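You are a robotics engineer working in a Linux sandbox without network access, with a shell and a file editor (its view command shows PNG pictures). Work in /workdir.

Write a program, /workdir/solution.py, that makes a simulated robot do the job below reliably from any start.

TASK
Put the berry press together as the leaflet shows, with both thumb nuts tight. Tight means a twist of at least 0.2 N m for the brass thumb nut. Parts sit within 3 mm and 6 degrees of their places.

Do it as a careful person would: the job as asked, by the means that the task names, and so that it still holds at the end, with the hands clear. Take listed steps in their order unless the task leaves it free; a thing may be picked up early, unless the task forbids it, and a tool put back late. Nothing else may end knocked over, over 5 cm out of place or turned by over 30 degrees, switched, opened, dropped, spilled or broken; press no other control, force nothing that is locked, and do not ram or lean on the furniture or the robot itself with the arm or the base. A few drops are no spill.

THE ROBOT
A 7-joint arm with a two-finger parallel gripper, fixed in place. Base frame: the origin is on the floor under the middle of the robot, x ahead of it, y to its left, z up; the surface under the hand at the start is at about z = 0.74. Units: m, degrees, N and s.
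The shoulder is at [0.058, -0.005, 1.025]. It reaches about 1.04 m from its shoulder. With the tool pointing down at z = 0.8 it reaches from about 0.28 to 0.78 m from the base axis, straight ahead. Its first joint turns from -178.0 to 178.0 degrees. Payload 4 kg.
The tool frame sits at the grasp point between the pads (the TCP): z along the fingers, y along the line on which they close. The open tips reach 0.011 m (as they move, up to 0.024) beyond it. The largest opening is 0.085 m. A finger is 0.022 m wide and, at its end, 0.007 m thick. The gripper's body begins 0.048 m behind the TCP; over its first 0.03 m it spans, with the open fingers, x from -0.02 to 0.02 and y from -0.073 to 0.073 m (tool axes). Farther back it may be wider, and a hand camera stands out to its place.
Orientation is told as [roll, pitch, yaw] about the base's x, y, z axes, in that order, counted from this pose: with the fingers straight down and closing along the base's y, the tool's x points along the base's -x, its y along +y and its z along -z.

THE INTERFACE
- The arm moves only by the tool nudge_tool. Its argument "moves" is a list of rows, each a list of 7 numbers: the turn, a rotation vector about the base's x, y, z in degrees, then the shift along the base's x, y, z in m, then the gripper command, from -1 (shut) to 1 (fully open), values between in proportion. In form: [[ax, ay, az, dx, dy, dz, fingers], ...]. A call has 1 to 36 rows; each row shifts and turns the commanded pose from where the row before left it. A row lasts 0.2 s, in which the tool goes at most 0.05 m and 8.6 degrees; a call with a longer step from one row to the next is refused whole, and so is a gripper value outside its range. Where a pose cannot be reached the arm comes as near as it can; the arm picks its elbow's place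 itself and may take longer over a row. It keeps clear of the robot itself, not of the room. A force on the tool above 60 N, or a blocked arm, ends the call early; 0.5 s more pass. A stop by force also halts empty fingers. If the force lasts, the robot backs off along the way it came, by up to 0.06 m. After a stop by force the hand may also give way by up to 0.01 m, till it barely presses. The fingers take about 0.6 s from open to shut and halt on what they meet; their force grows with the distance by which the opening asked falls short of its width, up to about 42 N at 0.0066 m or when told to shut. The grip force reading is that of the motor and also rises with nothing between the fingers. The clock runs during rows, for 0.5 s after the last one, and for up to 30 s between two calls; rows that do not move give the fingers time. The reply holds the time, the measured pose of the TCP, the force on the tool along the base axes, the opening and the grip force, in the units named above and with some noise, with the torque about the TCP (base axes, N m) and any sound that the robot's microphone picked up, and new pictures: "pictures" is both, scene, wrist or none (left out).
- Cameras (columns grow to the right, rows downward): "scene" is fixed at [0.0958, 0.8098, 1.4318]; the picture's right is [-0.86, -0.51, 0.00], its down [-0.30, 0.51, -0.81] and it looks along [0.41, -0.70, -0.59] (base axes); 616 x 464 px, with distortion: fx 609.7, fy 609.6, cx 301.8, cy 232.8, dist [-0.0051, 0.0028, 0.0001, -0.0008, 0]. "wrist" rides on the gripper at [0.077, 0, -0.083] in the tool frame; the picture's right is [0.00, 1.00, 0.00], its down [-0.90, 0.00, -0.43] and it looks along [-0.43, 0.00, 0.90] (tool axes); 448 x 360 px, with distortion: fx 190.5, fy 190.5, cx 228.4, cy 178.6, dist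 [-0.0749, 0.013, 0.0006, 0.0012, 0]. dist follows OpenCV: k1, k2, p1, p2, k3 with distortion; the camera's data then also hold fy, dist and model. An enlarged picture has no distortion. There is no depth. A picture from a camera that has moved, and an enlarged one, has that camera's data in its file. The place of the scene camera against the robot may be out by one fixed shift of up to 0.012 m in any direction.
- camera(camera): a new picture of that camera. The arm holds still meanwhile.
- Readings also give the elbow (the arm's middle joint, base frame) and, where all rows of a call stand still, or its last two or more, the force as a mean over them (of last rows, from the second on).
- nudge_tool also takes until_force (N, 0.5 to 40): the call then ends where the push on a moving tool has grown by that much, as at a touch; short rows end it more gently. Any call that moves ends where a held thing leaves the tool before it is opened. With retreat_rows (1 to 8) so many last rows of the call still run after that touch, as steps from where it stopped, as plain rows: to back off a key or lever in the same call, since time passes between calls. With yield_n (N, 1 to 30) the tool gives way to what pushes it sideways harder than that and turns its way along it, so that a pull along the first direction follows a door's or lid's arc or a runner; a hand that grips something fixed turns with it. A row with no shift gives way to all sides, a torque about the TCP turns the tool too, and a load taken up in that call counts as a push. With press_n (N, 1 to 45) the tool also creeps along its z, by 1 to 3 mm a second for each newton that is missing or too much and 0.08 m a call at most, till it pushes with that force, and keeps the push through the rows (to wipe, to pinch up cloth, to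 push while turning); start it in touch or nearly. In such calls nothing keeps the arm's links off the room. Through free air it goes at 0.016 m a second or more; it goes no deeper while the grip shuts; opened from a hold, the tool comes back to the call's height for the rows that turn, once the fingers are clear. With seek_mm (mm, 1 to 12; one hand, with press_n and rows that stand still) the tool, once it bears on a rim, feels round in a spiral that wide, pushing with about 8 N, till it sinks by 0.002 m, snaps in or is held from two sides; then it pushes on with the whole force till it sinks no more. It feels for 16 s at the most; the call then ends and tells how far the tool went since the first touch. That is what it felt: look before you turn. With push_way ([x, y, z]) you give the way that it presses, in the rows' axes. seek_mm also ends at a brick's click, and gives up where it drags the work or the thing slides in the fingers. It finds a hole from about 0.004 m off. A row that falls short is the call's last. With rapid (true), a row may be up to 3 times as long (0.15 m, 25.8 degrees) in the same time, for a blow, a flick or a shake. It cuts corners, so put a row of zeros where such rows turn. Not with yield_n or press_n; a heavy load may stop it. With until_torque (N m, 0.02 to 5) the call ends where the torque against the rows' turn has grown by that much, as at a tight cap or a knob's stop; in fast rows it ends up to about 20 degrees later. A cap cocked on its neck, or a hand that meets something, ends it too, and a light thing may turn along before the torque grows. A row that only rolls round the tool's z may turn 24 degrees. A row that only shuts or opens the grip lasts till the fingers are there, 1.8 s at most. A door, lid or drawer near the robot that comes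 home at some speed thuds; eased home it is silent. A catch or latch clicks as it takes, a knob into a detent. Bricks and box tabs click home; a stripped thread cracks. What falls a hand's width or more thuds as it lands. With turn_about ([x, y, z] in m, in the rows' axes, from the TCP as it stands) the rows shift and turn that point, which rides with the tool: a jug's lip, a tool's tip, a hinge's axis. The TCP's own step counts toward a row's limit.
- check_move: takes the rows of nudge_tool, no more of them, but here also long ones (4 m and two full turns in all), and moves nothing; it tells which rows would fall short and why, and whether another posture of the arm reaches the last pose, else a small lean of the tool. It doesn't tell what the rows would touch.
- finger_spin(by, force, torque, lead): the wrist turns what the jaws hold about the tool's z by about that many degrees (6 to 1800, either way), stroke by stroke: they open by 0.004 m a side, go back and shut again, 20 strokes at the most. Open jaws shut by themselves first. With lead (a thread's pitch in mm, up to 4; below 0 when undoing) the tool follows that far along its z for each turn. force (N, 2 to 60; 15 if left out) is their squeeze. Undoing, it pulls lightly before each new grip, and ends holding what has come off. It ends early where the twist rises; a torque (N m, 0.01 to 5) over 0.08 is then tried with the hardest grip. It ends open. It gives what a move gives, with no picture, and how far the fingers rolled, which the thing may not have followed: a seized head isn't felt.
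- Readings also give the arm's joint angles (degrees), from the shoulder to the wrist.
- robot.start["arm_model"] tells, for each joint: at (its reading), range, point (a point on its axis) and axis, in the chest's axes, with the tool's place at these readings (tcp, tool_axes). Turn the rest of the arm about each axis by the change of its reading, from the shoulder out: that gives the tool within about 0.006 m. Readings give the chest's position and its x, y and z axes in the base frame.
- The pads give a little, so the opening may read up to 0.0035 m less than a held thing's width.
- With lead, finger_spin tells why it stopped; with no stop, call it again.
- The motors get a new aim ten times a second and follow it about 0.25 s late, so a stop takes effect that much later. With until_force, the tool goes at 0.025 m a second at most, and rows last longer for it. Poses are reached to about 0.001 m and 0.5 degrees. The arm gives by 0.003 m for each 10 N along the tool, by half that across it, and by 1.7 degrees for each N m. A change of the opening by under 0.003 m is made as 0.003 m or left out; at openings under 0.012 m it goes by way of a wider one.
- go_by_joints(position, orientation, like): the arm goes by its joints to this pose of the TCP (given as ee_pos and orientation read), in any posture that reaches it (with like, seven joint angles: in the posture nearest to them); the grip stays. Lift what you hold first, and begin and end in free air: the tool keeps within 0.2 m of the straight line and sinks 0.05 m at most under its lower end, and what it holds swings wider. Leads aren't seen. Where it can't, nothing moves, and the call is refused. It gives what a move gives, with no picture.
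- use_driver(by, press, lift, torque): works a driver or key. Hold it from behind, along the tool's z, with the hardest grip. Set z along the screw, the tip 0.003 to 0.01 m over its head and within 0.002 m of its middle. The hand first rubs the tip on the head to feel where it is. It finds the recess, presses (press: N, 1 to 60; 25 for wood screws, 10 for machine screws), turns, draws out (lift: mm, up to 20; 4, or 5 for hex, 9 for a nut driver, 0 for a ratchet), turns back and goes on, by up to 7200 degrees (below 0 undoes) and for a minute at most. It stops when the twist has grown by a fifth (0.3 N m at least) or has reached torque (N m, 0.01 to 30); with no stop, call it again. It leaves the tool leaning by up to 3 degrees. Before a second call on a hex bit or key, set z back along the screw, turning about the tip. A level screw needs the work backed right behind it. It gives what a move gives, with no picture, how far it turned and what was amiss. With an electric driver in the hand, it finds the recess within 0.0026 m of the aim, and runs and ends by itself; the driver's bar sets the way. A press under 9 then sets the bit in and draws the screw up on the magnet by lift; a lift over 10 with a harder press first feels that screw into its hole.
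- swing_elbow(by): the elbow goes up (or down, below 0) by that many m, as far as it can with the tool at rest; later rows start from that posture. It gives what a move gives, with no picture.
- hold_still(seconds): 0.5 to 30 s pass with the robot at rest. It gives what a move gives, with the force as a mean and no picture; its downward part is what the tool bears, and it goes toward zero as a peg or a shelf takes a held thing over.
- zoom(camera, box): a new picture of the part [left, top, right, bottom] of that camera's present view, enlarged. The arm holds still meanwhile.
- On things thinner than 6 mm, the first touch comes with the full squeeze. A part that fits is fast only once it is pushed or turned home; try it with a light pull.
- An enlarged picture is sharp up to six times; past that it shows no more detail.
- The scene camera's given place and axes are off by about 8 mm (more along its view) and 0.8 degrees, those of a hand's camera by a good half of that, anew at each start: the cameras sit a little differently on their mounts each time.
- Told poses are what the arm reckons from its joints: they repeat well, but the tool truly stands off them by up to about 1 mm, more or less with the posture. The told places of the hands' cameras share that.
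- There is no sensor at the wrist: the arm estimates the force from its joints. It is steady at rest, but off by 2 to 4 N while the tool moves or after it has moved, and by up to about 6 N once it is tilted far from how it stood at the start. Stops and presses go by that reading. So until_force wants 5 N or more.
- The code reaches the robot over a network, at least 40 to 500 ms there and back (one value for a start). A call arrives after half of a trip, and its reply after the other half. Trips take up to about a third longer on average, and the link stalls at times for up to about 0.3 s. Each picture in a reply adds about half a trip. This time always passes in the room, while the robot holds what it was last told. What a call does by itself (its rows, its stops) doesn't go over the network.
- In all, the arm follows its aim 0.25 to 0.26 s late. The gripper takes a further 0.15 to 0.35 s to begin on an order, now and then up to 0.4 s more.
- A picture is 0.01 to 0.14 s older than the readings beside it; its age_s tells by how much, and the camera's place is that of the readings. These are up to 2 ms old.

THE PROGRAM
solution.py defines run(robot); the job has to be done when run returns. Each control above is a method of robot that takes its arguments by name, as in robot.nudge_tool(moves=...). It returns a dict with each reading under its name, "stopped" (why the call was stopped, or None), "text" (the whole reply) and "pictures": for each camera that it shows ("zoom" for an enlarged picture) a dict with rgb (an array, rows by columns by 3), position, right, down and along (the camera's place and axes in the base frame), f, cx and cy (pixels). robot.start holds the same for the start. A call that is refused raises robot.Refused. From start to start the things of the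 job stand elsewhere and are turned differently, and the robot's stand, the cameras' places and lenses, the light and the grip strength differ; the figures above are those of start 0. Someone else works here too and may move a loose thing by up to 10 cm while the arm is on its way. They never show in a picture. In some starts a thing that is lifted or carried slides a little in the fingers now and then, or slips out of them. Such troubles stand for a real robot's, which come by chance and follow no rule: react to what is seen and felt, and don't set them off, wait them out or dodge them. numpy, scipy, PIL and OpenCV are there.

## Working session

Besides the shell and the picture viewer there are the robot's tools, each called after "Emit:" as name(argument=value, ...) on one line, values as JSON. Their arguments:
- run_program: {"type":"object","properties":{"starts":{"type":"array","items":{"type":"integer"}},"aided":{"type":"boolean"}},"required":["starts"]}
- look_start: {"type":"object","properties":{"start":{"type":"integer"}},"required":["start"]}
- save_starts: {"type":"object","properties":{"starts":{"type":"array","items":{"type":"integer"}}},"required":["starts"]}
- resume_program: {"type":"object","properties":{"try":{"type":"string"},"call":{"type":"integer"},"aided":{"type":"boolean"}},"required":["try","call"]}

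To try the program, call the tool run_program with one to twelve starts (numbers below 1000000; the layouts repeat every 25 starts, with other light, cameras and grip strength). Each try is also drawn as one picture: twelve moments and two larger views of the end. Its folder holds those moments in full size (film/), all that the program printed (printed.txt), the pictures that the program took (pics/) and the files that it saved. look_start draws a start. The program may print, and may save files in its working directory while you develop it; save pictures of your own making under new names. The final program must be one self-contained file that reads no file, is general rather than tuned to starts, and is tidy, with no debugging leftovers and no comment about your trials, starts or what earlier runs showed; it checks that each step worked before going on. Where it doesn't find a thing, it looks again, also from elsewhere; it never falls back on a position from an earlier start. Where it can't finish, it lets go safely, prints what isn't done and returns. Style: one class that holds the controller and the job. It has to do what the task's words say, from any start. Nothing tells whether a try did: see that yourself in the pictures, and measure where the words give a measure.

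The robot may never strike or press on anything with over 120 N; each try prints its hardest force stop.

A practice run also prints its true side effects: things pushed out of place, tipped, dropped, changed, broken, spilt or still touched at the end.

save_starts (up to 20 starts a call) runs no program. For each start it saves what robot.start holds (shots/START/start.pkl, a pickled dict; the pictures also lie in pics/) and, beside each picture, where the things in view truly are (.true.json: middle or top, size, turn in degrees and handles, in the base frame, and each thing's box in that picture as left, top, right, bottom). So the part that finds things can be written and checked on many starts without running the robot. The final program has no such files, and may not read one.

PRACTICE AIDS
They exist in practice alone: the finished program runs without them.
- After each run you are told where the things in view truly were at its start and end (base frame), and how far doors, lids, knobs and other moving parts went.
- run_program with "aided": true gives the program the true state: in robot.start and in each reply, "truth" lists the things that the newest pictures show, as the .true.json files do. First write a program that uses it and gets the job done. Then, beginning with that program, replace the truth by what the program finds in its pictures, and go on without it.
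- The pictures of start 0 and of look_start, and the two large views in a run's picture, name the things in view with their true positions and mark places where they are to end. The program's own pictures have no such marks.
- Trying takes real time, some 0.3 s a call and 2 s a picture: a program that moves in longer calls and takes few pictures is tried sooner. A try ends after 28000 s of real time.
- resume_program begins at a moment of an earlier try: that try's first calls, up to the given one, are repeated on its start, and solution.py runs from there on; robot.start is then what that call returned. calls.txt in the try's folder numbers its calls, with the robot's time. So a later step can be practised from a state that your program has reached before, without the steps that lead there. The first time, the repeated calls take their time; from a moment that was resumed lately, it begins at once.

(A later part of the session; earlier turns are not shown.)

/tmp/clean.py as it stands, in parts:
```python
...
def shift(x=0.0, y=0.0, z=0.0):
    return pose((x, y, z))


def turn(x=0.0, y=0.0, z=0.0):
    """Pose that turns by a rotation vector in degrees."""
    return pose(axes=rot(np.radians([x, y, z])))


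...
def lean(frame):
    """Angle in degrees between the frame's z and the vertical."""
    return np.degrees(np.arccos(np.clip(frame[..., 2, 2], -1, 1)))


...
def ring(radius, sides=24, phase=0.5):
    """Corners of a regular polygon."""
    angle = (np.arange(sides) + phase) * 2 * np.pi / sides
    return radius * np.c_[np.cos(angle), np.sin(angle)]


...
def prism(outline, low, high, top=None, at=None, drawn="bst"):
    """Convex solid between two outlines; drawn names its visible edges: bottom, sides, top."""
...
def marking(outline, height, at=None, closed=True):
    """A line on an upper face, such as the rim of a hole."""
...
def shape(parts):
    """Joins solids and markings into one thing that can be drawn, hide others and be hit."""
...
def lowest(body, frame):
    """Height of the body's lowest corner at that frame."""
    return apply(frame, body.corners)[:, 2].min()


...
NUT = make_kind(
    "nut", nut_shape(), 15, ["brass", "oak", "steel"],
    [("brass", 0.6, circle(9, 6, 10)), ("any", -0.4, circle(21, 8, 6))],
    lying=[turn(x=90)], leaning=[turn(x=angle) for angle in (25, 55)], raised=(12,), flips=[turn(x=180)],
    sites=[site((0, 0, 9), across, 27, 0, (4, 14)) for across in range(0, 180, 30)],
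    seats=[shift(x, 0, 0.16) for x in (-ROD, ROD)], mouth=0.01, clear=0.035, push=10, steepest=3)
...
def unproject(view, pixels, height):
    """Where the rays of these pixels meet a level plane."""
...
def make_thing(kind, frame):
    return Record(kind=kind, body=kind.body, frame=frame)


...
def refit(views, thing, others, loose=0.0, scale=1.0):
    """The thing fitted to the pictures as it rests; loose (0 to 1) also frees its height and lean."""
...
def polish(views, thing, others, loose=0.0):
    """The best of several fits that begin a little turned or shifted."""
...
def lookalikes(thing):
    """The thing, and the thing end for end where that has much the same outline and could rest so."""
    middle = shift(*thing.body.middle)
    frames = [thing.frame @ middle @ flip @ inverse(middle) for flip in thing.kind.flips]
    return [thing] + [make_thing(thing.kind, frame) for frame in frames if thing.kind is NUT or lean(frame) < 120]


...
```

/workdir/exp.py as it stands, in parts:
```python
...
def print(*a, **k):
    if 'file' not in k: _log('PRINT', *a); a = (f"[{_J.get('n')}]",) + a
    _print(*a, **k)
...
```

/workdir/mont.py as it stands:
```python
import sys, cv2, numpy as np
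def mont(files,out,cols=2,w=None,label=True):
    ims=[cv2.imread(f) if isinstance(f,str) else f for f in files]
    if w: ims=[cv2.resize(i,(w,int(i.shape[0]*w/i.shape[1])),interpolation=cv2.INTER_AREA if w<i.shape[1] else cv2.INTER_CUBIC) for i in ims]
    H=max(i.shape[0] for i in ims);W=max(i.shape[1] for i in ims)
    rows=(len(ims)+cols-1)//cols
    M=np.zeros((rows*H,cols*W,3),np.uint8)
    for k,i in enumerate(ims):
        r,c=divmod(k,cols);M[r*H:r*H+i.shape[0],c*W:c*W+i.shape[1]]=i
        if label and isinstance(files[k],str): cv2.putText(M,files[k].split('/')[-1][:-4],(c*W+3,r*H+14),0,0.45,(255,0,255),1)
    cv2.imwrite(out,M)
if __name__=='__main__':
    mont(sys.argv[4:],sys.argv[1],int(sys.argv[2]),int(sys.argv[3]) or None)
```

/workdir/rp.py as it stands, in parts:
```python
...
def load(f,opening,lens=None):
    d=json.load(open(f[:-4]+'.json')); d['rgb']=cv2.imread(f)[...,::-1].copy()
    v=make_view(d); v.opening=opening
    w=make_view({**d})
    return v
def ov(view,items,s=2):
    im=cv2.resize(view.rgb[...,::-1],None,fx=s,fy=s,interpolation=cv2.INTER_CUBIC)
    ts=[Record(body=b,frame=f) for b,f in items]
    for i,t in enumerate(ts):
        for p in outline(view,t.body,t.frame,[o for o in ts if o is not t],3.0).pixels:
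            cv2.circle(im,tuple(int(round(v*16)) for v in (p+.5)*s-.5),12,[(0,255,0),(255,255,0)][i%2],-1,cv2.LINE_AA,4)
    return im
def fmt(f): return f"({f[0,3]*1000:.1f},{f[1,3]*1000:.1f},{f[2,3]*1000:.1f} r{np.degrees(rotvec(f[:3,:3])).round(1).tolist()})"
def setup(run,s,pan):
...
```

```bash
cd /workdir && cat src/a_geom.py; cat build.sh; cat dev.py; cat exp.py
```

```text
"""Puts the berry press together: eight staves, the hoop, the plunger, the crossbar and two thumb nuts.

Every part has a simple solid model. Parts are found by their colours in pictures of the wrist camera
and measured by fitting the model's outline to the edges there. The same models serve to choose grips
and ways that touch nothing else. Lengths are in m and angles in degrees, unless said otherwise.
"""

import functools
import itertools
from types import SimpleNamespace as Record

import cv2
import numpy as np
from scipy.optimize import least_squares
from scipy.spatial import cKDTree
from scipy.spatial.transform import Rotation

MM = 0.001
UP = np.array([0.0, 0.0, 1.0])
TOOL_DOWN = np.diag([-1.0, 1.0, -1.0])

TABLE_HEIGHT = 0.74
TABLE_DOUBT = 0.001
FULL_OPENING = 0.085
RELEASE_GAP = 0.004             # between each finger and a thing that is let go
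REACH_RESERVE = 0.005           # kept from the stretched arm's length
ROLLS = (0, -8, 8, -15, 15)     # leans across the closing line that the pads can square up
CELL = 0.003                    # of the grid on which things are sought
ROD = 0.092                     # from the pan's middle to each tie rod
NUT_LEAD = 1.25                 # mm a turn
TIGHT = 0.215                   # N m that a nut must bear
MOST_STEPS = 80
MOST_SETBACKS = 6               # while no further part is fitted


# ---------------------------------------------------------------- poses (4 x 4 matrices)

def rot(vector):
    """Rotation matrix of a rotation vector in radians."""
    return cv2.Rodrigues(np.array(vector, float))[0]


def rotvec(matrix):
    return Rotation.from_matrix(matrix).as_rotvec()


def pose(position=(0, 0, 0), axes=None):
    out = np.eye(4)
    out[:3, 3] = position
    if axes is not None:
        out[:3, :3] = axes
    return out


def shift(x=0.0, y=0.0, z=0.0):
    return pose((x, y, z))


def turn(x=0.0, y=0.0, z=0.0):
    """Pose that turns by a rotation vector in degrees."""
    return pose(axes=rot(np.radians([x, y, z])))


def inverse(frame):
    return pose(-frame[:3, :3].T @ frame[:3, 3], frame[:3, :3].T)


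def apply(frame, points):
    return np.asarray(points, float) @ frame[:3, :3].T + frame[:3, 3]


def nudged(frame, step):
    """The frame moved by six numbers (m, radians) along and about its own axes."""
    return frame @ pose(step[:3], rot(step[3:]))


def between(a, b, part):
    """The pose this part of the way from a to b."""
    step = inverse(a) @ b
    return nudged(a, part * np.r_[step[:3, 3], rotvec(step[:3, :3])])


def heading(vector):
    """Direction of a vector as seen from above."""
    return np.degrees(np.arctan2(vector[..., 1], vector[..., 0]))


def wrap(angle, period=360.0):
    """The angle brought within half a period of zero."""
    return (angle + period / 2) % period - period / 2


def lean(frame):
    """Angle in degrees between the frame's z and the vertical."""
    return np.degrees(np.arccos(np.clip(frame[..., 2, 2], -1, 1)))


def levelled(frame, height):
    """The frame stood upright at this height."""
    return shift(*frame[:2, 3], height) @ turn(z=heading(frame[:, 0]))


def apart(a, b):
    """Distance (m) and angle (degrees) between two poses."""
    return (np.linalg.norm(a[:3, 3] - b[:3, 3]),
            np.degrees(np.linalg.norm(rotvec(a[:3, :3].T @ b[:3, :3]))))


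def unit(vectors):
    return vectors / (np.linalg.norm(vectors, axis=-1, keepdims=True) + 1e-12)


# ---------------------------------------------------------------- shapes (built in mm, kept in m)

def ring(radius, sides=24, phase=0.5):
    """Corners of a regular polygon."""
    angle = (np.arange(sides) + phase) * 2 * np.pi / sides
    return radius * np.c_[np.cos(angle), np.sin(angle)]


def octagon(apothem):
    return ring(apothem / np.cos(np.pi / 8), 8)


def rectangle(length, width):
    return np.array([[1, 1], [-1, 1], [-1, -1], [1, -1]]) * [length / 2, width / 2]


def prism(outline, low, high, top=None, at=None, drawn="bst"):
    """Convex solid between two outlines; drawn names its visible edges: bottom, sides, top."""
    n = len(outline)
    corners = np.r_[np.c_[outline, np.full(n, low)],
                    np.c_[outline if top is None else top, np.full(n, high)]] * MM
    at = np.eye(4) if at is None else at
    corners = apply(at, corners)
    i = np.arange(n)
    j = (i + 1) % n
    side = unit(np.cross(corners[j] - corners[i], corners[i + n] - corners[i]))
    normals = np.r_[side, [-at[:3, 2], at[:3, 2]]]
    offsets = (normals * corners[np.r_[i, 0, n]]).sum(1)
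    kinds = {"b": (i, j, i, i * 0 + n), "s": (i, i + n, (i - 1) % n, i),
             "t": (i + n, j + n, i, i * 0 + n + 1)}
    edges = [np.stack([corners[a], corners[b], normals[c], normals[d]], 1)
             for a, b, c, d in (kinds[kind] for kind in drawn)]
    return Record(corners=corners, planes=np.c_[normals, offsets],
                  edges=np.concatenate(edges) if edges else np.zeros((0, 4, 3)))


def marking(outline, height, at=None, closed=True):
    """A line on an upper face, such as the rim of a hole."""
    at = np.eye(4) if at is None else at
    points = apply(at, np.c_[outline, np.full(len(outline), height)] * MM)
    up = np.tile(at[:3, 2], (len(points), 1))
    edges = np.stack([points, np.roll(points, -1, 0), up, up], 1)
    return Record(corners=points, planes=None, edges=edges if closed else edges[:-1])


def moved(part, frame):
    """A solid or marking put in another place."""
    planes = None
    if part.planes is not None:
        normals = part.planes[:, :3] @ frame[:3, :3].T
        planes = np.c_[normals, part.planes[:, 3] + normals @ frame[:3, 3]]
    edges = np.concatenate([apply(frame, part.edges[:, :2]), part.edges[:, 2:] @ frame[:3, :3].T], 1)
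    return Record(corners=apply(frame, part.corners), planes=planes, edges=edges)


def skin(solid):
    """Points a few millimetres apart all over a solid."""
    spacing = max(4 * MM, np.ptp(solid.corners, axis=0).max() / 45)

    def sweep(a, b):
        count = int(np.linalg.norm(b - a, axis=-1).max() / spacing) + 2
        return np.linspace(a, b, count).reshape(-1, 3)

    ends = np.stack(np.split(solid.corners, 2), 1)
    rims = sweep(ends, np.roll(ends, 1, 0)).reshape(-1, 2, 3)
    points = np.r_[sweep(rims[:, 0], rims[:, 1]), sweep(rims, rims * 0 + rims.mean(0))]
    return points[np.unique(np.round(points / spacing * 1.5), axis=0, return_index=True)[1]]


def shape(parts):
    """Joins solids and markings into one thing that can be drawn, hide others and be hit."""
    solids = [part for part in parts if part.planes is not None]
    edges = np.concatenate([part.edges for part in parts])
    fold = (edges[:, 2] * edges[:, 3]).sum(1)
    corners = np.concatenate([part.corners for part in parts])
    middle = (corners.min(0) + corners.max(0)) / 2
    return Record(parts=parts, solids=solids, edges=edges, crease=(fold < 0.87) | (fold > 0.99999),
                  planes=np.concatenate([solid.planes for solid in solids]),
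                  first=np.cumsum([0] + [len(solid.planes) for solid in solids[:-1]]),
                  corners=corners, middle=middle, low=corners.min(0), high=corners.max(0), skin=None,
                  radius=np.linalg.norm(corners - middle, axis=1).max())


def hidden(eye, points, body, frame, margin=0.15 * MM):
    """Which points the body at that frame hides from the eye; a margin below 0 swells the body."""
    back = inverse(frame)
    eye, rays = apply(back, eye), apply(back, points) - apply(back, eye)
    nearest = np.clip(rays @ (body.middle - eye) / (rays ** 2).sum(1), 0, 1)
    near = np.linalg.norm(eye + rays * nearest[:, None] - body.middle, axis=1) < body.radius + 0.005
    out = np.zeros(len(points), bool)
    if near.any():
        speed = rays[near] @ body.planes[:, :3].T
        speed[np.abs(speed) < 1e-12] = 1e-12
        when = (body.planes[:, 3] - margin - body.planes[:, :3] @ eye) / speed
        enters = np.maximum.reduceat(np.where(speed < 0, when, 0), body.first, axis=1)
        leaves = np.minimum.reduceat(np.where(speed > 0, when, 1), body.first, axis=1)
        out[near] = (np.maximum(enters, 0) < np.minimum(leaves, 1)).any(1)
    return out


def distance_to(points, body, frame):
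    """A lower bound of each point's distance from the body; below 0 inside it."""
    local = apply(inverse(frame), points)
    gaps = local @ body.planes[:, :3].T - body.planes[:, 3]
    return np.maximum.reduceat(gaps, body.first, axis=1).min(1)




def surface(body, frame):
    """Points all over the body at that frame."""
    if body.skin is None:
        body.skin = np.concatenate([skin(solid) for solid in body.solids])
    return apply(frame, body.skin)


def clearance(body, frame, points, most=0.03):
    """How near the body comes to any of the points."""
    local = apply(inverse(frame), points)
    near = ((local > body.low - most) & (local < body.high + most)).all(1)
    return distance_to(points[near], body, frame).min(initial=most)


def lowest(body, frame):
    """Height of the body's lowest corner at that frame."""
    return apply(frame, body.corners)[:, 2].min()


def girth(body, frame):
    """How far the body reaches sideways from its middle."""
    return np.hypot(*(apply(frame, body.corners) - apply(frame, body.middle))[:, :2].T).max()
#!/bin/bash
# build.sh [dev]
cd /workdir
python - "$@" <<'PY'
import glob,sys,re
out=''
for f in sorted(glob.glob('src/*.py')):
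    s=open(f).read()
    out+= s if (not out or s.startswith('\n')) else '\n\n'+s
out=re.sub(r'\n{4,}','\n\n\n',out).rstrip('\n')+'\n'
out=re.sub(r'(?<!\n)\n\n(# -----|class )',r'\n\n\n\1',out)
if len(sys.argv)>1: out+='\n\n'+open(sys.argv[1]+'.py').read()
open('solution.py','w').write(out)
PY
# ---- dev logging (not part of the final program)
import time as _time
_LOG = open('log.txt', 'w')
_J = {}
_T0 = _time.time()
SKIP = ()
def _log(*a):
    j = _J.get('j')
    print(f"[{_J.get('n',0)} t={j.reply['time_s']:.0f} r={_time.time()-_T0:.0f}]" if j else '', *a, file=_LOG, flush=True)
def _fmt(f):
    return f"({f[0,3]*1000:.1f},{f[1,3]*1000:.1f},{f[2,3]*1000:.1f} r{np.degrees(rotvec(f[:3,:3])).round(1).tolist()})"
def _overlay(view, items, name):
    im = cv2.resize(view.rgb[..., ::-1], None, fx=2, fy=2, interpolation=cv2.INTER_CUBIC)
    ts = [Record(body=b, frame=f) for b, f in items]
    for i, t in enumerate(ts):
        for p in outline(view, t.body, t.frame, [o for o in ts if o is not t], 3.0).pixels:
            cv2.circle(im, tuple(int(round(v * 16)) for v in (p + .5) * 2 - .5), 12, [(255, 255, 0), (0, 255, 0)][i % 2], -1, cv2.LINE_AA, 4)
    cv2.imwrite(f"o{_J['n']:03d}_{name}.jpg", im, [1, 80])
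class _Robot:
    def __init__(s, r): s.r = r; s.start = r.start; s.Refused = r.Refused
    def __getattr__(s, k):
        def call(**a):
            _J['n'] = _J.get('n', 0) + 1
            out = getattr(s.r, k)(**a)
            if out.get('truth'): _J['truth'] = out['truth']
            if out.get('stopped') or k == 'finger_spin': _log('  ', k, 'STOP', str(out.get('stopped'))[:48], 'F', out.get('wrist_force'), 'T', out.get('torque'), 'w', out.get('grip_width'), 'z', out['ee_pos'][2], out.get('fingers rolled', ''))
            if 'sound' in out.get('text', '').lower() or 'heard' in out.get('text', '').lower(): _log('   SOUND', [l for l in out['text'].split('\n') if 'sound' in l.lower() or 'heard' in l.lower()])
            if 'short' in out.get('text', '').lower(): _log('   SHORT', [l for l in out['text'].split('\n') if 'short' in l.lower()])
            return out
        return call
_fit0 = fit
def fit(*a, **k):
    _J['fit'] = r = _fit0(*a, **k); _J['best'] = max(_J.get('prev', 0), r.score); _J['prev'] = r.score; return r
class _Done(Exception): pass
class Dev(BerryPress):
    def __init__(s, r):
        super().__init__(r); _J['j'] = s
    def look(s, points=None):
        s.view = v = super().look(points)
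        import pickle
        pickle.dump(dict(png=cv2.imencode('.jpg', v.rgb, [1, 97])[1], view={k: x for k, x in vars(v).items() if k != 'rgb'}, lens=s.lens_error, table=s.table,
                         things=[(t.kind.name, t.frame) for t in s.things], load=s.load and (s.load.kind.name, s.load.frame), filled=[x.filled for x in s.seats]), open(f"s{_J['n']:04d}.pkl", 'wb'))
        return v
    def survey(s, o):
        super().survey(o)
        _log('survey', len(s.things), 'lens', (s.lens_error[:3] * 1000).round(1), 'table', round(s.table, 4), *[f"{t.kind.name[:3]}{np.round(apply(t.frame,t.body.middle)*1000).astype(int).tolist()}L{lean(t.frame):.0f}/{getattr(t,'score',0):.2f}" for t in s.things])
    def take(s, p):
        t = p.thing.frame @ p.grip.take; f0 = p.thing.frame
        _log('take', p.thing.kind.name, _fmt(f0), f'w{p.grip.width*1000:.0f} tilt{180-lean(t):.0f} roll{np.degrees(np.arcsin(t[2,1])):.0f} q7 {s.posture(t)[6]:.0f} gap{p.gap*1000:.0f} hold', (p.grip.hold[:3, 3] * 1000).round())
        try: return super().take(p)
        finally:
            _log('   seen', _fmt(inverse(f0) @ p.thing.frame), f"score {_J['best']:.2f} width {s.width*1000:.1f} F {s.reply['grip_force']}")
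            _overlay(s.view, [(p.thing.body, p.thing.frame)], 'take')
    def sight_load(s, v):
        f0 = s.load.frame
        try: super().sight_load(v)
        finally: _log('   load', _fmt(inverse(f0) @ s.load.frame), f"{_J['best']:.2f}")
    def sight_press(s, v, o):
        f0 = s.press.frame
        try: super().sight_press(v, o)
        finally:
            _log('   press', _fmt(inverse(f0) @ s.press.frame), f"{_J['fit'].score:.2f}")
            if s.load: _overlay(v, [(s.press.body, s.press.frame), (s.load.body, v.tool @ s.load.frame)], 'seat')
    def insert(s, seat):
        s.seat = seat; _log('insert', _fmt(seat))
        try: super().insert(seat)
        finally: s.seat = None
    def move(s, *g, **o):
        r = super().move(*g, **o)
        if getattr(s, 'seat', None) is not None and s.load and o.get('speed', 1) < 0.04:
            _log('   at', _fmt(inverse(s.press.frame @ s.seat) @ s.tool @ s.load.frame), 'F', s.reply['wrist_force'])
        elif g and not r and apart(s.tool, g[-1])[0] > 0.004: _log('   OFF', _fmt(inverse(g[-1]) @ s.tool), s.reply['joint angles'])
        return r
    def sight_seated(s, thing):
        f0 = thing.frame
        try: super().sight_seated(thing)
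        finally:
            _log('   seated', thing.kind.name, _fmt(inverse(f0) @ thing.frame), f"z {(thing.frame[2,3]-s.press.frame[2,3])*1000:.1f} {_J['best']:.2f}")
            _overlay(s.view, [(s.press.body, s.press.frame), (thing.body, thing.frame)], 'confirm')
    def search_seats(s, kind):
        r = super().search_seats(kind); _log('search_seats', [(_fmt(inverse(s.press.frame) @ t.frame), round(t.score, 2)) for t in r]); return r
    def next_seat(s):
        keep = s.seats
        s.seats = [x for x in keep if x.kind.name not in SKIP]
        try:
            if all(x.filled for x in s.seats): raise _Done()
            return super().next_seat()
        finally: s.seats = keep
    def set_down(s, goal):
        _log('set_down', _fmt(goal)); super().set_down(goal); _log('   now', _fmt(inverse(goal) @ s.things[-1].frame), f"{_J['fit'].score:.2f}")
    def draw_pan_near(s):
        f0 = s.press.frame; r = super().draw_pan_near()
        if r: _log('dragged', _fmt(inverse(f0) @ s.press.frame))
        return r
    def clear_off(s):
        import sys
        _log('clear_off'); super().clear_off()
_print = print
def print(*a, **k):
    if 'file' not in k: _log('PRINT', *a); a = (f"[{_J.get('n')}]",) + a
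    _print(*a, **k)
def run(robot):
    t0 = _time.time(); c0 = _time.process_time()
    j = Dev(_Robot(robot))
    try: j.assemble()
    except _Done: j.clear_off(); print('done (partial)')
    print(f"sim {j.reply['time_s']:.0f}s real {_time.time()-t0:.0f}s cpu {_time.process_time()-c0:.0f}s")
# ---- dev logging (not part of the final program)
import time as _time
_LOG = open('log.txt', 'w')
_J = {}
_T0 = _time.time()
SKIP = ()
def _log(*a):
    j = _J.get('j')
    print(f"[{_J.get('n',0)} t={j.reply['time_s']:.0f} r={_time.time()-_T0:.0f}]" if j else '', *a, file=_LOG, flush=True)
def _fmt(f):
    return f"({f[0,3]*1000:.1f},{f[1,3]*1000:.1f},{f[2,3]*1000:.1f} r{np.degrees(rotvec(f[:3,:3])).round(1).tolist()})"
def _overlay(view, items, name):
    im = cv2.resize(view.rgb[..., ::-1], None, fx=2, fy=2, interpolation=cv2.INTER_CUBIC)
    ts = [Record(body=b, frame=f) for b, f in items]
    for i, t in enumerate(ts):
        for p in outline(view, t.body, t.frame, [o for o in ts if o is not t], 3.0).pixels:
            cv2.circle(im, tuple(int(round(v * 16)) for v in (p + .5) * 2 - .5), 12, [(255, 255, 0), (0, 255, 0)][i % 2], -1, cv2.LINE_AA, 4)
    cv2.imwrite(f"o{_J['n']:03d}_{name}.jpg", im, [1, 80])
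class _Robot:
    def __init__(s, r): s.r = r; s.start = r.start; s.Refused = r.Refused
    def __getattr__(s, k):
        def call(**a):
            _J['n'] = _J.get('n', 0) + 1
            out = getattr(s.r, k)(**a)
            if out.get('truth'): _J['truth'] = out['truth']
            if out.get('stopped') or k == 'finger_spin': _log('  ', k, 'STOP', str(out.get('stopped'))[:48], 'F', out.get('wrist_force'), 'T', out.get('torque'), 'w', out.get('grip_width'), 'z', out['ee_pos'][2], out.get('fingers rolled', ''))
            if 'sound' in out.get('text', '').lower() or 'heard' in out.get('text', '').lower(): _log('   SOUND', [l for l in out['text'].split('\n') if 'sound' in l.lower() or 'heard' in l.lower()])
            if 'short' in out.get('text', '').lower(): _log('   SHORT', [l for l in out['text'].split('\n') if 'short' in l.lower()])
            return out
        return call
_fit0 = fit
def fit(*a, **k):
    _J['fit'] = r = _fit0(*a, **k); _J['best'] = max(_J.get('prev', 0), r.score); _J['prev'] = r.score; return r
class _Done(Exception): pass
class Dev(BerryPress):
    def __init__(s, r):
        super().__init__(r); _J['j'] = s
    def look(s, points=None):
        s.view = v = super().look(points)
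        import pickle
        pickle.dump(dict(png=cv2.imencode('.jpg', v.rgb, [1, 97])[1], view={k: x for k, x in vars(v).items() if k != 'rgb'}, lens=s.lens_error, table=s.table,
                         things=[(t.kind.name, t.frame) for t in s.things], load=s.load and (s.load.kind.name, s.load.frame), filled=[x.filled for x in s.seats]), open(f"s{_J['n']:04d}.pkl", 'wb'))
        return v
    def survey(s, o):
        super().survey(o)
        _log('survey', len(s.things), 'lens', (s.lens_error[:3] * 1000).round(1), 'table', round(s.table, 4), *[f"{t.kind.name[:3]}{np.round(apply(t.frame,t.body.middle)*1000).astype(int).tolist()}L{lean(t.frame):.0f}/{getattr(t,'score',0):.2f}" for t in s.things])
    def take(s, p):
        t = p.thing.frame @ p.grip.take; f0 = p.thing.frame
        _log('take', p.thing.kind.name, _fmt(f0), f'w{p.grip.width*1000:.0f} tilt{180-lean(t):.0f} roll{np.degrees(np.arcsin(t[2,1])):.0f} q7 {s.posture(t)[6]:.0f} gap{p.gap*1000:.0f} hold', (p.grip.hold[:3, 3] * 1000).round())
        try: return super().take(p)
        finally:
            _log('   seen', _fmt(inverse(f0) @ p.thing.frame), f"score {_J['best']:.2f} width {s.width*1000:.1f} F {s.reply['grip_force']}")
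            _overlay(s.view, [(p.thing.body, p.thing.frame)], 'take')
    def sight_load(s, v):
        f0 = s.load.frame
        try: super().sight_load(v)
        finally: _log('   load', _fmt(inverse(f0) @ s.load.frame), f"{_J['best']:.2f}")
    def sight_press(s, v, o):
        f0 = s.press.frame
        try: super().sight_press(v, o)
        finally:
            _log('   press', _fmt(inverse(f0) @ s.press.frame), f"{_J['fit'].score:.2f}")
            if s.load: _overlay(v, [(s.press.body, s.press.frame), (s.load.body, v.tool @ s.load.frame)], 'seat')
    def insert(s, seat):
        s.seat = seat; _log('insert', _fmt(seat))
        try: super().insert(seat)
        finally: s.seat = None
    def move(s, *g, **o):
        r = super().move(*g, **o)
        if getattr(s, 'seat', None) is not None and s.load and o.get('speed', 1) < 0.04:
            _log('   at', _fmt(inverse(s.press.frame @ s.seat) @ s.tool @ s.load.frame), 'F', s.reply['wrist_force'])
        elif g and not r and apart(s.tool, g[-1])[0] > 0.004: _log('   OFF', _fmt(inverse(g[-1]) @ s.tool), s.reply['joint angles'])
        return r
    def sight_seated(s, thing):
        f0 = thing.frame
        try: super().sight_seated(thing)
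        finally:
            _log('   seated', thing.kind.name, _fmt(inverse(f0) @ thing.frame), f"z {(thing.frame[2,3]-s.press.frame[2,3])*1000:.1f} {_J['best']:.2f}")
            _overlay(s.view, [(s.press.body, s.press.frame), (thing.body, thing.frame)], 'confirm')
    def search_seats(s, kind):
        r = super().search_seats(kind); _log('search_seats', [(_fmt(inverse(s.press.frame) @ t.frame), round(t.score, 2)) for t in r]); return r
    def next_seat(s):
        keep = s.seats
        s.seats = [x for x in keep if x.kind.name not in SKIP]
        try:
            if all(x.filled for x in s.seats): raise _Done()
            return super().next_seat()
        finally: s.seats = keep
    def set_down(s, goal):
        _log('set_down', _fmt(goal)); super().set_down(goal); _log('   now', _fmt(inverse(goal) @ s.things[-1].frame), f"{_J['fit'].score:.2f}")
    def draw_pan_near(s):
        f0 = s.press.frame; r = super().draw_pan_near()
        if r: _log('dragged', _fmt(inverse(f0) @ s.press.frame))
        return r
    def clear_off(s):
        import sys
        _log('clear_off'); super().clear_off()
_print = print
def print(*a, **k):
    if 'file' not in k: _log('PRINT', *a); a = (f"[{_J.get('n')}]",) + a
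    _print(*a, **k)
def run(robot):
    t0 = _time.time(); c0 = _time.process_time()
    j = Dev(_Robot(robot))
    try: j.assemble()
    except _Done: j.clear_off(); print('done (partial)')
    print(f"sim {j.reply['time_s']:.0f}s real {_time.time()-t0:.0f}s cpu {_time.process_time()-c0:.0f}s")

ST={'stopped': None, 'time_s': 0.0, 'ee_pos': [0.2955, -0.3521, 1.009], 'orientation': [0.0, 0.0, 0.0], 'wrist_force': [0.0, 0.0, 0.0], 'torque': [0.0, 0.0, 0.0], 'grip_width': 0.0853, 'grip_force': 0.2, 'joint angles': [-55.7, 17.7, 1.0, 92.2, -0.3, 70.1, -123.3], 'elbow': [0.1279, -0.109, 1.426], 'chest position': [-0.0002, -0.0001, 1.0248], 'chest axes': [[1.0, 0.0004, 0.0], [-0.0004, 1.0, 0.0], [0.0, 0.0, 1.0]], 'pictures': {'scene': {'position': [0.0651, 0.7166, 1.8743], 'right': [-0.8685, -0.4957, 0.0], 'down': [-0.3796, 0.6651, -0.6431], 'along': [0.3188, -0.5586, -0.7658], 'f': 623.7, 'cx': 301.8, 'cy': 232.8, 'fy': 623.6, 'dist': [-0.0051, 0.0028, 0.0001, -0.0008, 0.0], 'model': 'radial', 'age_s': 0.019, 'rgb': [464, 616, 3]}, 'wrist': {'position': [0.2188, -0.3532, 1.0915], 'right': [-0.0012, 1.0, 0.0008], 'down': [0.9031, 0.0008, 0.4294], 'along': [0.4294, 0.0013, -0.9031], 'f': 190.5, 'cx': 228.4, 'cy': 178.6, 'fy': 190.5, 'dist': [-0.0749, 0.013, 0.0006, 0.0012, 0.0], 'model': 'radial', 'age_s': 0.023, 'rgb': [360, 448, 3]}}, 'arm_model': {'at': [-55.7, 17.73, 0.97, 92.21, -0.3, 70.05, -123.27], 'range': [[-175.0, 175.0], [-126.0, 126.0], [-175.0, 175.0], [2.0, 145.0], [-175.0, 175.0], [-117.0, 117.0], [-175.0, 175.0]], 'point': [[0.06, 0.0, -0.1284], [0.0556, -0.003, 0.0], [0.0864, -0.0595, 0.2004], [0.1278, -0.1089, 0.4007], [0.2406, -0.2693, 0.3297], [0.2954, -0.3524, 0.2936], [0.2955, -0.3524, 0.1261]], 'axis': [[0.0, 0.0, 1.0], [0.8261, 0.5635, 0.0], [-0.1716,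 0.2515, -0.9525], [0.8351, 0.5501, -0.0051], [-0.5157, 0.786, 0.3409], [0.8361, 0.5486, -0.0003], [0.0001, 0.0004, 1.0]], 'slides': [False, False, False, False, False, False, False], 'tcp': [0.2955, -0.3525, -0.0159], 'tool_axes': [[-1.0, 0.0, 0.0001], [0.0, 1.0, -0.0004], [-0.0001, -0.0004, -1.0]]}}
def run(robot):
    for p in ST['pictures'].values(): p['rgb']=np.zeros(p['rgb'],np.uint8)
    r=_Robot(robot); now=r.start; r.start=ST
    j=Dev(r); j.note(now); j.aim=j.tool; j.opening=0.008
    j.lens_error=np.array([-4.981490650977176e-05, 0.0006586026659440835, 0.002756302149321263, -0.0031439521474013227, 0.007672307798849233, -0.00801748594068026]); j.press=make_thing(PAN,np.array([[0.47996471658991147, -0.8772877918051663, 3.4327553267059606e-05, 0.4662701469416043], [0.8772877923993266, 0.4799647156601831, -3.2067980875725135e-05, -0.10325301495225117], [1.1656833786982975e-05, 4.5506642776756674e-05, 0.9999999988966319, 0.7396924858630533], [0.0, 0.0, 0.0, 1.0]])); j.table=j.press.frame[2,3]; j.things=[j.press]
    j.table_top=cv2.convexHull(np.array([[.39,.36],[.39,-.42],[.88,-.5],[1,.3]],np.float32))
    for s in j.seats[:10]: j.mark(s,True)
    j.assemble()
```

```bash
cd /workdir && cp -r src src_v3 && cat src/[a-h]*.py > /tmp/clean.py && ls shots | tr '\n' ' ' && cat > an3106.py <<'E'
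from rp import *
run='runs/037_start3106'
get,c=setup(run,6,shift(0.588,-0.071,0.74)@turn(z=8))
print(c.count,fmt(c.frame),c.lens_error)
table=c.frame[2,3]
ims=[]
for n,op in ((273,45),(300,45),(328,45),(337,35),(340,45)):
    v=get(n,op,c.lens_error)
    p=unproject(v,np.array(v.rgb.shape[1::-1])/2,table+0.007)
    out=[]
    for a in lookalikes(make_thing(NUT,shift(p[0],p[1],table))):
        for loose in (0,0.3,1):
            r=polish([v],a,[],loose); out.append((round(r.score,2),round(float(lean(r.frame))),round((lowest(r.body,r.frame)-table)*1000,1)))
            if loose==0: ims.append(cv2.resize(ov(v,[(r.body,r.frame)]),(320,257)))
    print(n,p.round(4),out)
from mont import mont
mont(ims[0::2]+ims[1::2],'/tmp/m.png',5,None)
E
python an3106.py
```

```text
0 1 10 1041 11 1142 12 13 14 15 16 17 18 19 2 2307 3 327 4 5 6 7 8 9 15 (587.5,-71.3,739.7 r[0.0, -0.0, 8.2]) [ 0.00122196 -0.0027767   0.00095599 -0.01076436  0.00944682  0.00252987]
273 [ 0.6337 -0.2375  0.7467] [(np.float64(0.74), 0, np.float64(0.2)), (np.float64(0.74), 1, np.float64(0.5)), (np.float64(0.74), 1, np.float64(0.6)), (np.float64(0.4), 180, np.float64(1.0)), (np.float64(0.45), 180, np.float64(3.3)), (np.float64(0.46), 179, np.float64(4.6))]
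300 [ 0.6191 -0.2897  0.7467] [(np.float64(0.73), 0, np.float64(0.0)), (np.float64(0.73), 0, np.float64(0.2)), (np.float64(0.73), 0, np.float64(0.2)), (np.float64(0.39), 180, np.float64(1.0)), (np.float64(0.44), 180, np.float64(3.3)), (np.float64(0.45), 179, np.float64(4.3))]
328 [ 0.5638 -0.2763  0.7467] [(np.float64(0.58), 0, np.float64(-1.1)), (np.float64(0.62), 1, np.float64(-3.3)), (np.float64(0.63), 0, np.float64(-3.8)), (np.float64(0.54), 180, np.float64(-0.1)), (np.float64(0.56), 178, np.float64(-0.0)), (np.float64(0.55), 178, np.float64(0.4))]
337 [ 0.5606 -0.2712  0.7467] [(np.float64(0.57), 0, np.float64(-1.0)), (np.float64(0.61), 0, np.float64(-3.2)), (np.float64(0.62), 1, np.float64(-3.7)), (np.float64(0.52), 180, np.float64(-0.0)), (np.float64(0.55), 177, np.float64(-1.0)), (np.float64(0.56), 177, np.float64(-0.6))]
340 [ 0.5624 -0.2725  0.7467] [(np.float64(0.55), 0, np.float64(-1.0)), (np.float64(0.62), 1, np.float64(-3.2)), (np.float64(0.62), 0, np.float64(-3.7)), (np.float64(0.55), 180, np.float64(0.0)), (np.float64(0.57), 178, np.float64(0.1)), (np.float64(0.57), 178, np.float64(0.4))]
```

View /tmp/m.png

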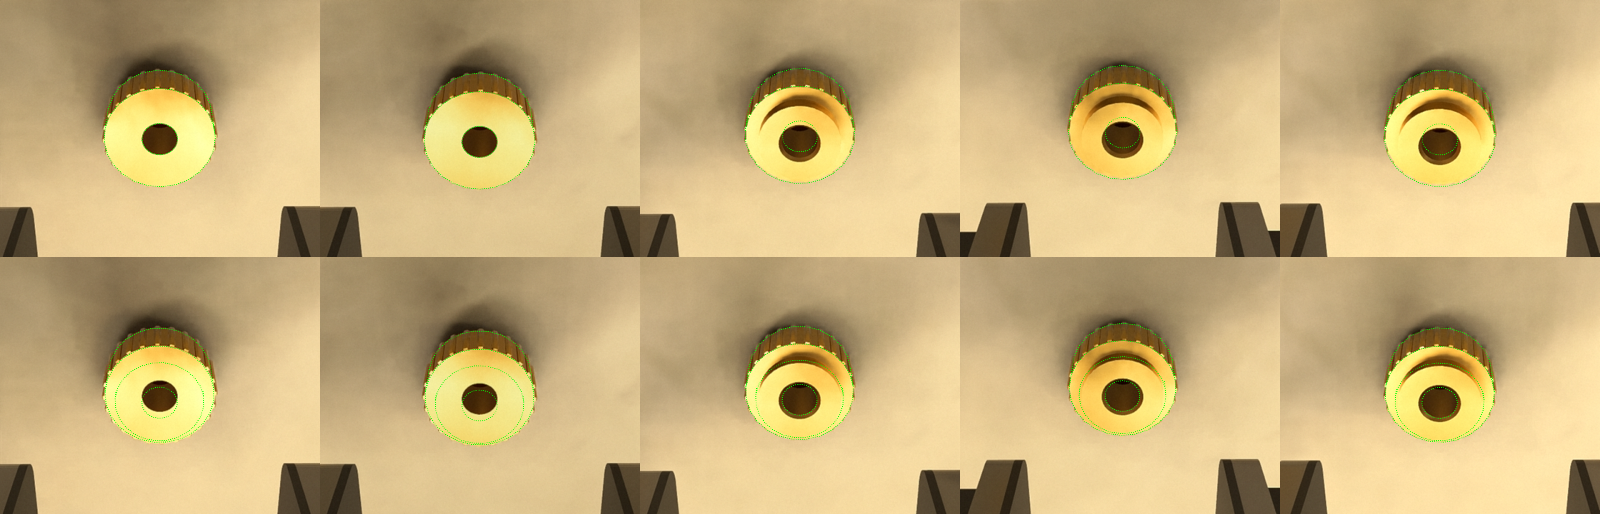

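```bash
cd /workdir && cat > an3106b.py <<'E'
from rp import *
run='runs/037_start3106'
get,c=setup(run,6,shift(0.588,-0.071,0.74)@turn(z=8))
table=c.frame[2,3]
def nut(rc,hc,rb,H=14.5):
    return shape([prism(ring(13.5), hc, H), marking(ring(4.3), H), prism(ring(rc), 0, hc, drawn="bs"), marking(ring(rb), 0, turn(x=180))])
vs=[(get(n,op,c.lens_error)) for n,op in ((328,45),(337,35),(340,45))]
ps=[(0.5638,-0.2763),(0.5606,-0.2712),(0.5624,-0.2725)]
fs=[polish([v],lookalikes(make_thing(NUT,shift(*p,table)))[1],[]).frame for v,p in zip(vs,ps)]
res=[]
for rc in (8.5,9,9.5):
  for hc in (3,3.5,4,4.5):
    for rb in (4.3,4.7,5,5.3):
        b=nut(rc,hc,rb)
        res.append((np.mean([refit([v],Record(kind=NUT,body=b,frame=f),[]).score for v,f in zip(vs,fs)]).round(3),rc,hc,rb))
res.sort(reverse=True); print(res[:8])
b=nut(*res[0][1:])
ims=[ov(v,[(b,refit([v],Record(kind=NUT,body=b,frame=f),[]).frame)],2)[100:620,150:750] for v,f in zip(vs,fs)]
from mont import mont
mont(ims,'/tmp/m.png',3,None)
E
python an3106b.py; ls runs | sed -n '/^02[4-7]/p'; for d in runs/02[4-7]*; do echo $d; tail -5 $d/printed.txt; done
```

```text
[(np.float64(0.578), 9.5, 3, 4.7), (np.float64(0.566), 9.5, 3, 4.3), (np.float64(0.557), 9.5, 3, 5), (np.float64(0.554), 9.5, 3.5, 4.7), (np.float64(0.553), 9.5, 3.5, 4.3), (np.float64(0.55), 9.5, 3.5, 5), (np.float64(0.546), 9.5, 3.5, 5.3), (np.float64(0.546), 9.5, 3, 5.3)]
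024_start11
024_start13
025_start11
025_start19
026_start11
026_start13
027_start13
runs/024_start11
    plan = j.plan([thing], places, False)
  File "solution.py", line 1234, in plan
    at_goal = np.degrees(np.arccos(np.clip(-np.array(goals)[:, 2, :3] @ grips.holds[:, :3, 2].T, -1, 1))).min(0)
                                            ~~~~~~~~~~~~~~~^^^^^^^^^^
IndexError: too many indices for array: array is 1-dimensional, but 3 were indexed
runs/024_start13
    plan = j.plan([thing], places, False)
  File "solution.py", line 1234, in plan
    at_goal = np.degrees(np.arccos(np.clip(-np.array(goals)[:, 2, :3] @ grips.holds[:, :3, 2].T, -1, 1))).min(0)
                                            ~~~~~~~~~~~~~~~^^^^^^^^^^
IndexError: too many indices for array: array is 1-dimensional, but 3 were indexed
runs/025_start11
[87] done (partial)
runs/025_start19
[154] Setback: no way was found to take the crossbar.
[175] Setback: no way was found to take the crossbar.
[196] Setback: no way was found to take the crossbar.
[217] Setback: no way was found to take the crossbar.
[218] Not fitted: stave, stave, stave, stave, stave, stave, stave, stave, hoop, crossbar, nut, nut.
runs/026_start11
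[196] Setback: laid.
[273] The press is together and both nuts are tight.
runs/026_start13
[225] Setback: laid.
[287] Setback: the crossbar is no longer where it was.
[338] The press is together and both nuts are tight.
runs/027_start13
[38] Setback: the pan is no longer where it was.
[105] Setback: the pan is no longer where it was.
[149] The press is together and both nuts are tight.
```

View /tmp/m.png

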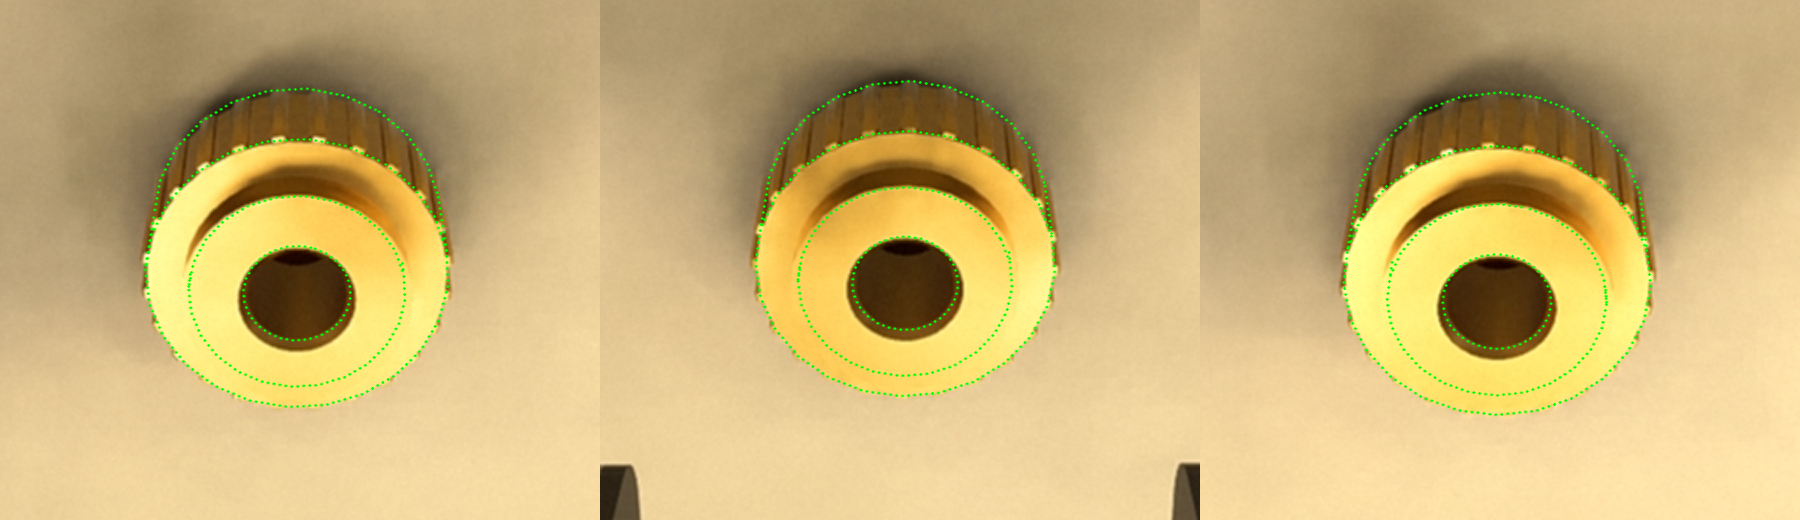

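```bash
cd /workdir && sed -i 's/for rc in (8.5,9,9.5)/for rc in (9.5,9.75,10,10.25)/; s/for hc in (3,3.5,4,4.5)/for hc in (3,3.5,4,4.5)/; s/for rb in (4.3,4.7,5,5.3)/for rb in (4.9,5.1,5.3)/; s/^for rc in/for H in (14,14.5,15):\n for rc in/; s/b=nut(rc,hc,rb)$/b=nut(rc,hc,rb,H)/; s/,rc,hc,rb))$/,rc,hc,rb,H))/; s/Record(kind=NUT,body=b,frame=f),\[\]).score/Record(kind=NUT,body=b,frame=shift(z=table-lowest(b,f))@f),[]).score/' an3106b.py && python an3106b.py; python - <<'E'
import json,glob
f=glob.glob('/workdir/shots/6/**/*.true.json',recursive=True)[0]
for t in json.load(open(f)) if isinstance(json.load(open(f)),list) else json.load(open(f))['things']:
    if 'nut' in str(t): print(t)
E
```

```text
[(np.float64(0.631), 10.25, 4, 5.1, 15), (np.float64(0.628), 10.25, 4.5, 5.1, 15), (np.float64(0.628), 10.25, 4, 5.1, 14.5), (np.float64(0.627), 10.25, 4, 5.3, 15), (np.float64(0.626), 10.25, 4, 5.3, 14.5), (np.float64(0.623), 10.25, 4.5, 5.3, 15), (np.float64(0.622), 10.25, 3.5, 5.1, 14.5), (np.float64(0.621), 10.25, 4, 4.9, 15)]
{'name': 'brass thumb nut', 'centre': [0.636, -0.237, 0.747], 'size': [0.027, 0.027, 0.015], 'yaw': 143.0, 'tilt': 0, 'foot_top_z': [0.74, 0.755], 'box': [113, 197, 126, 208]}
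{'name': 'brass thumb nut', 'centre': [0.699, -0.222, 0.747], 'size': [0.027, 0.027, 0.015], 'yaw': 73.0, 'tilt': 0, 'foot_top_z': [0.74, 0.755], 'box': [125, 216, 137, 227]}
```

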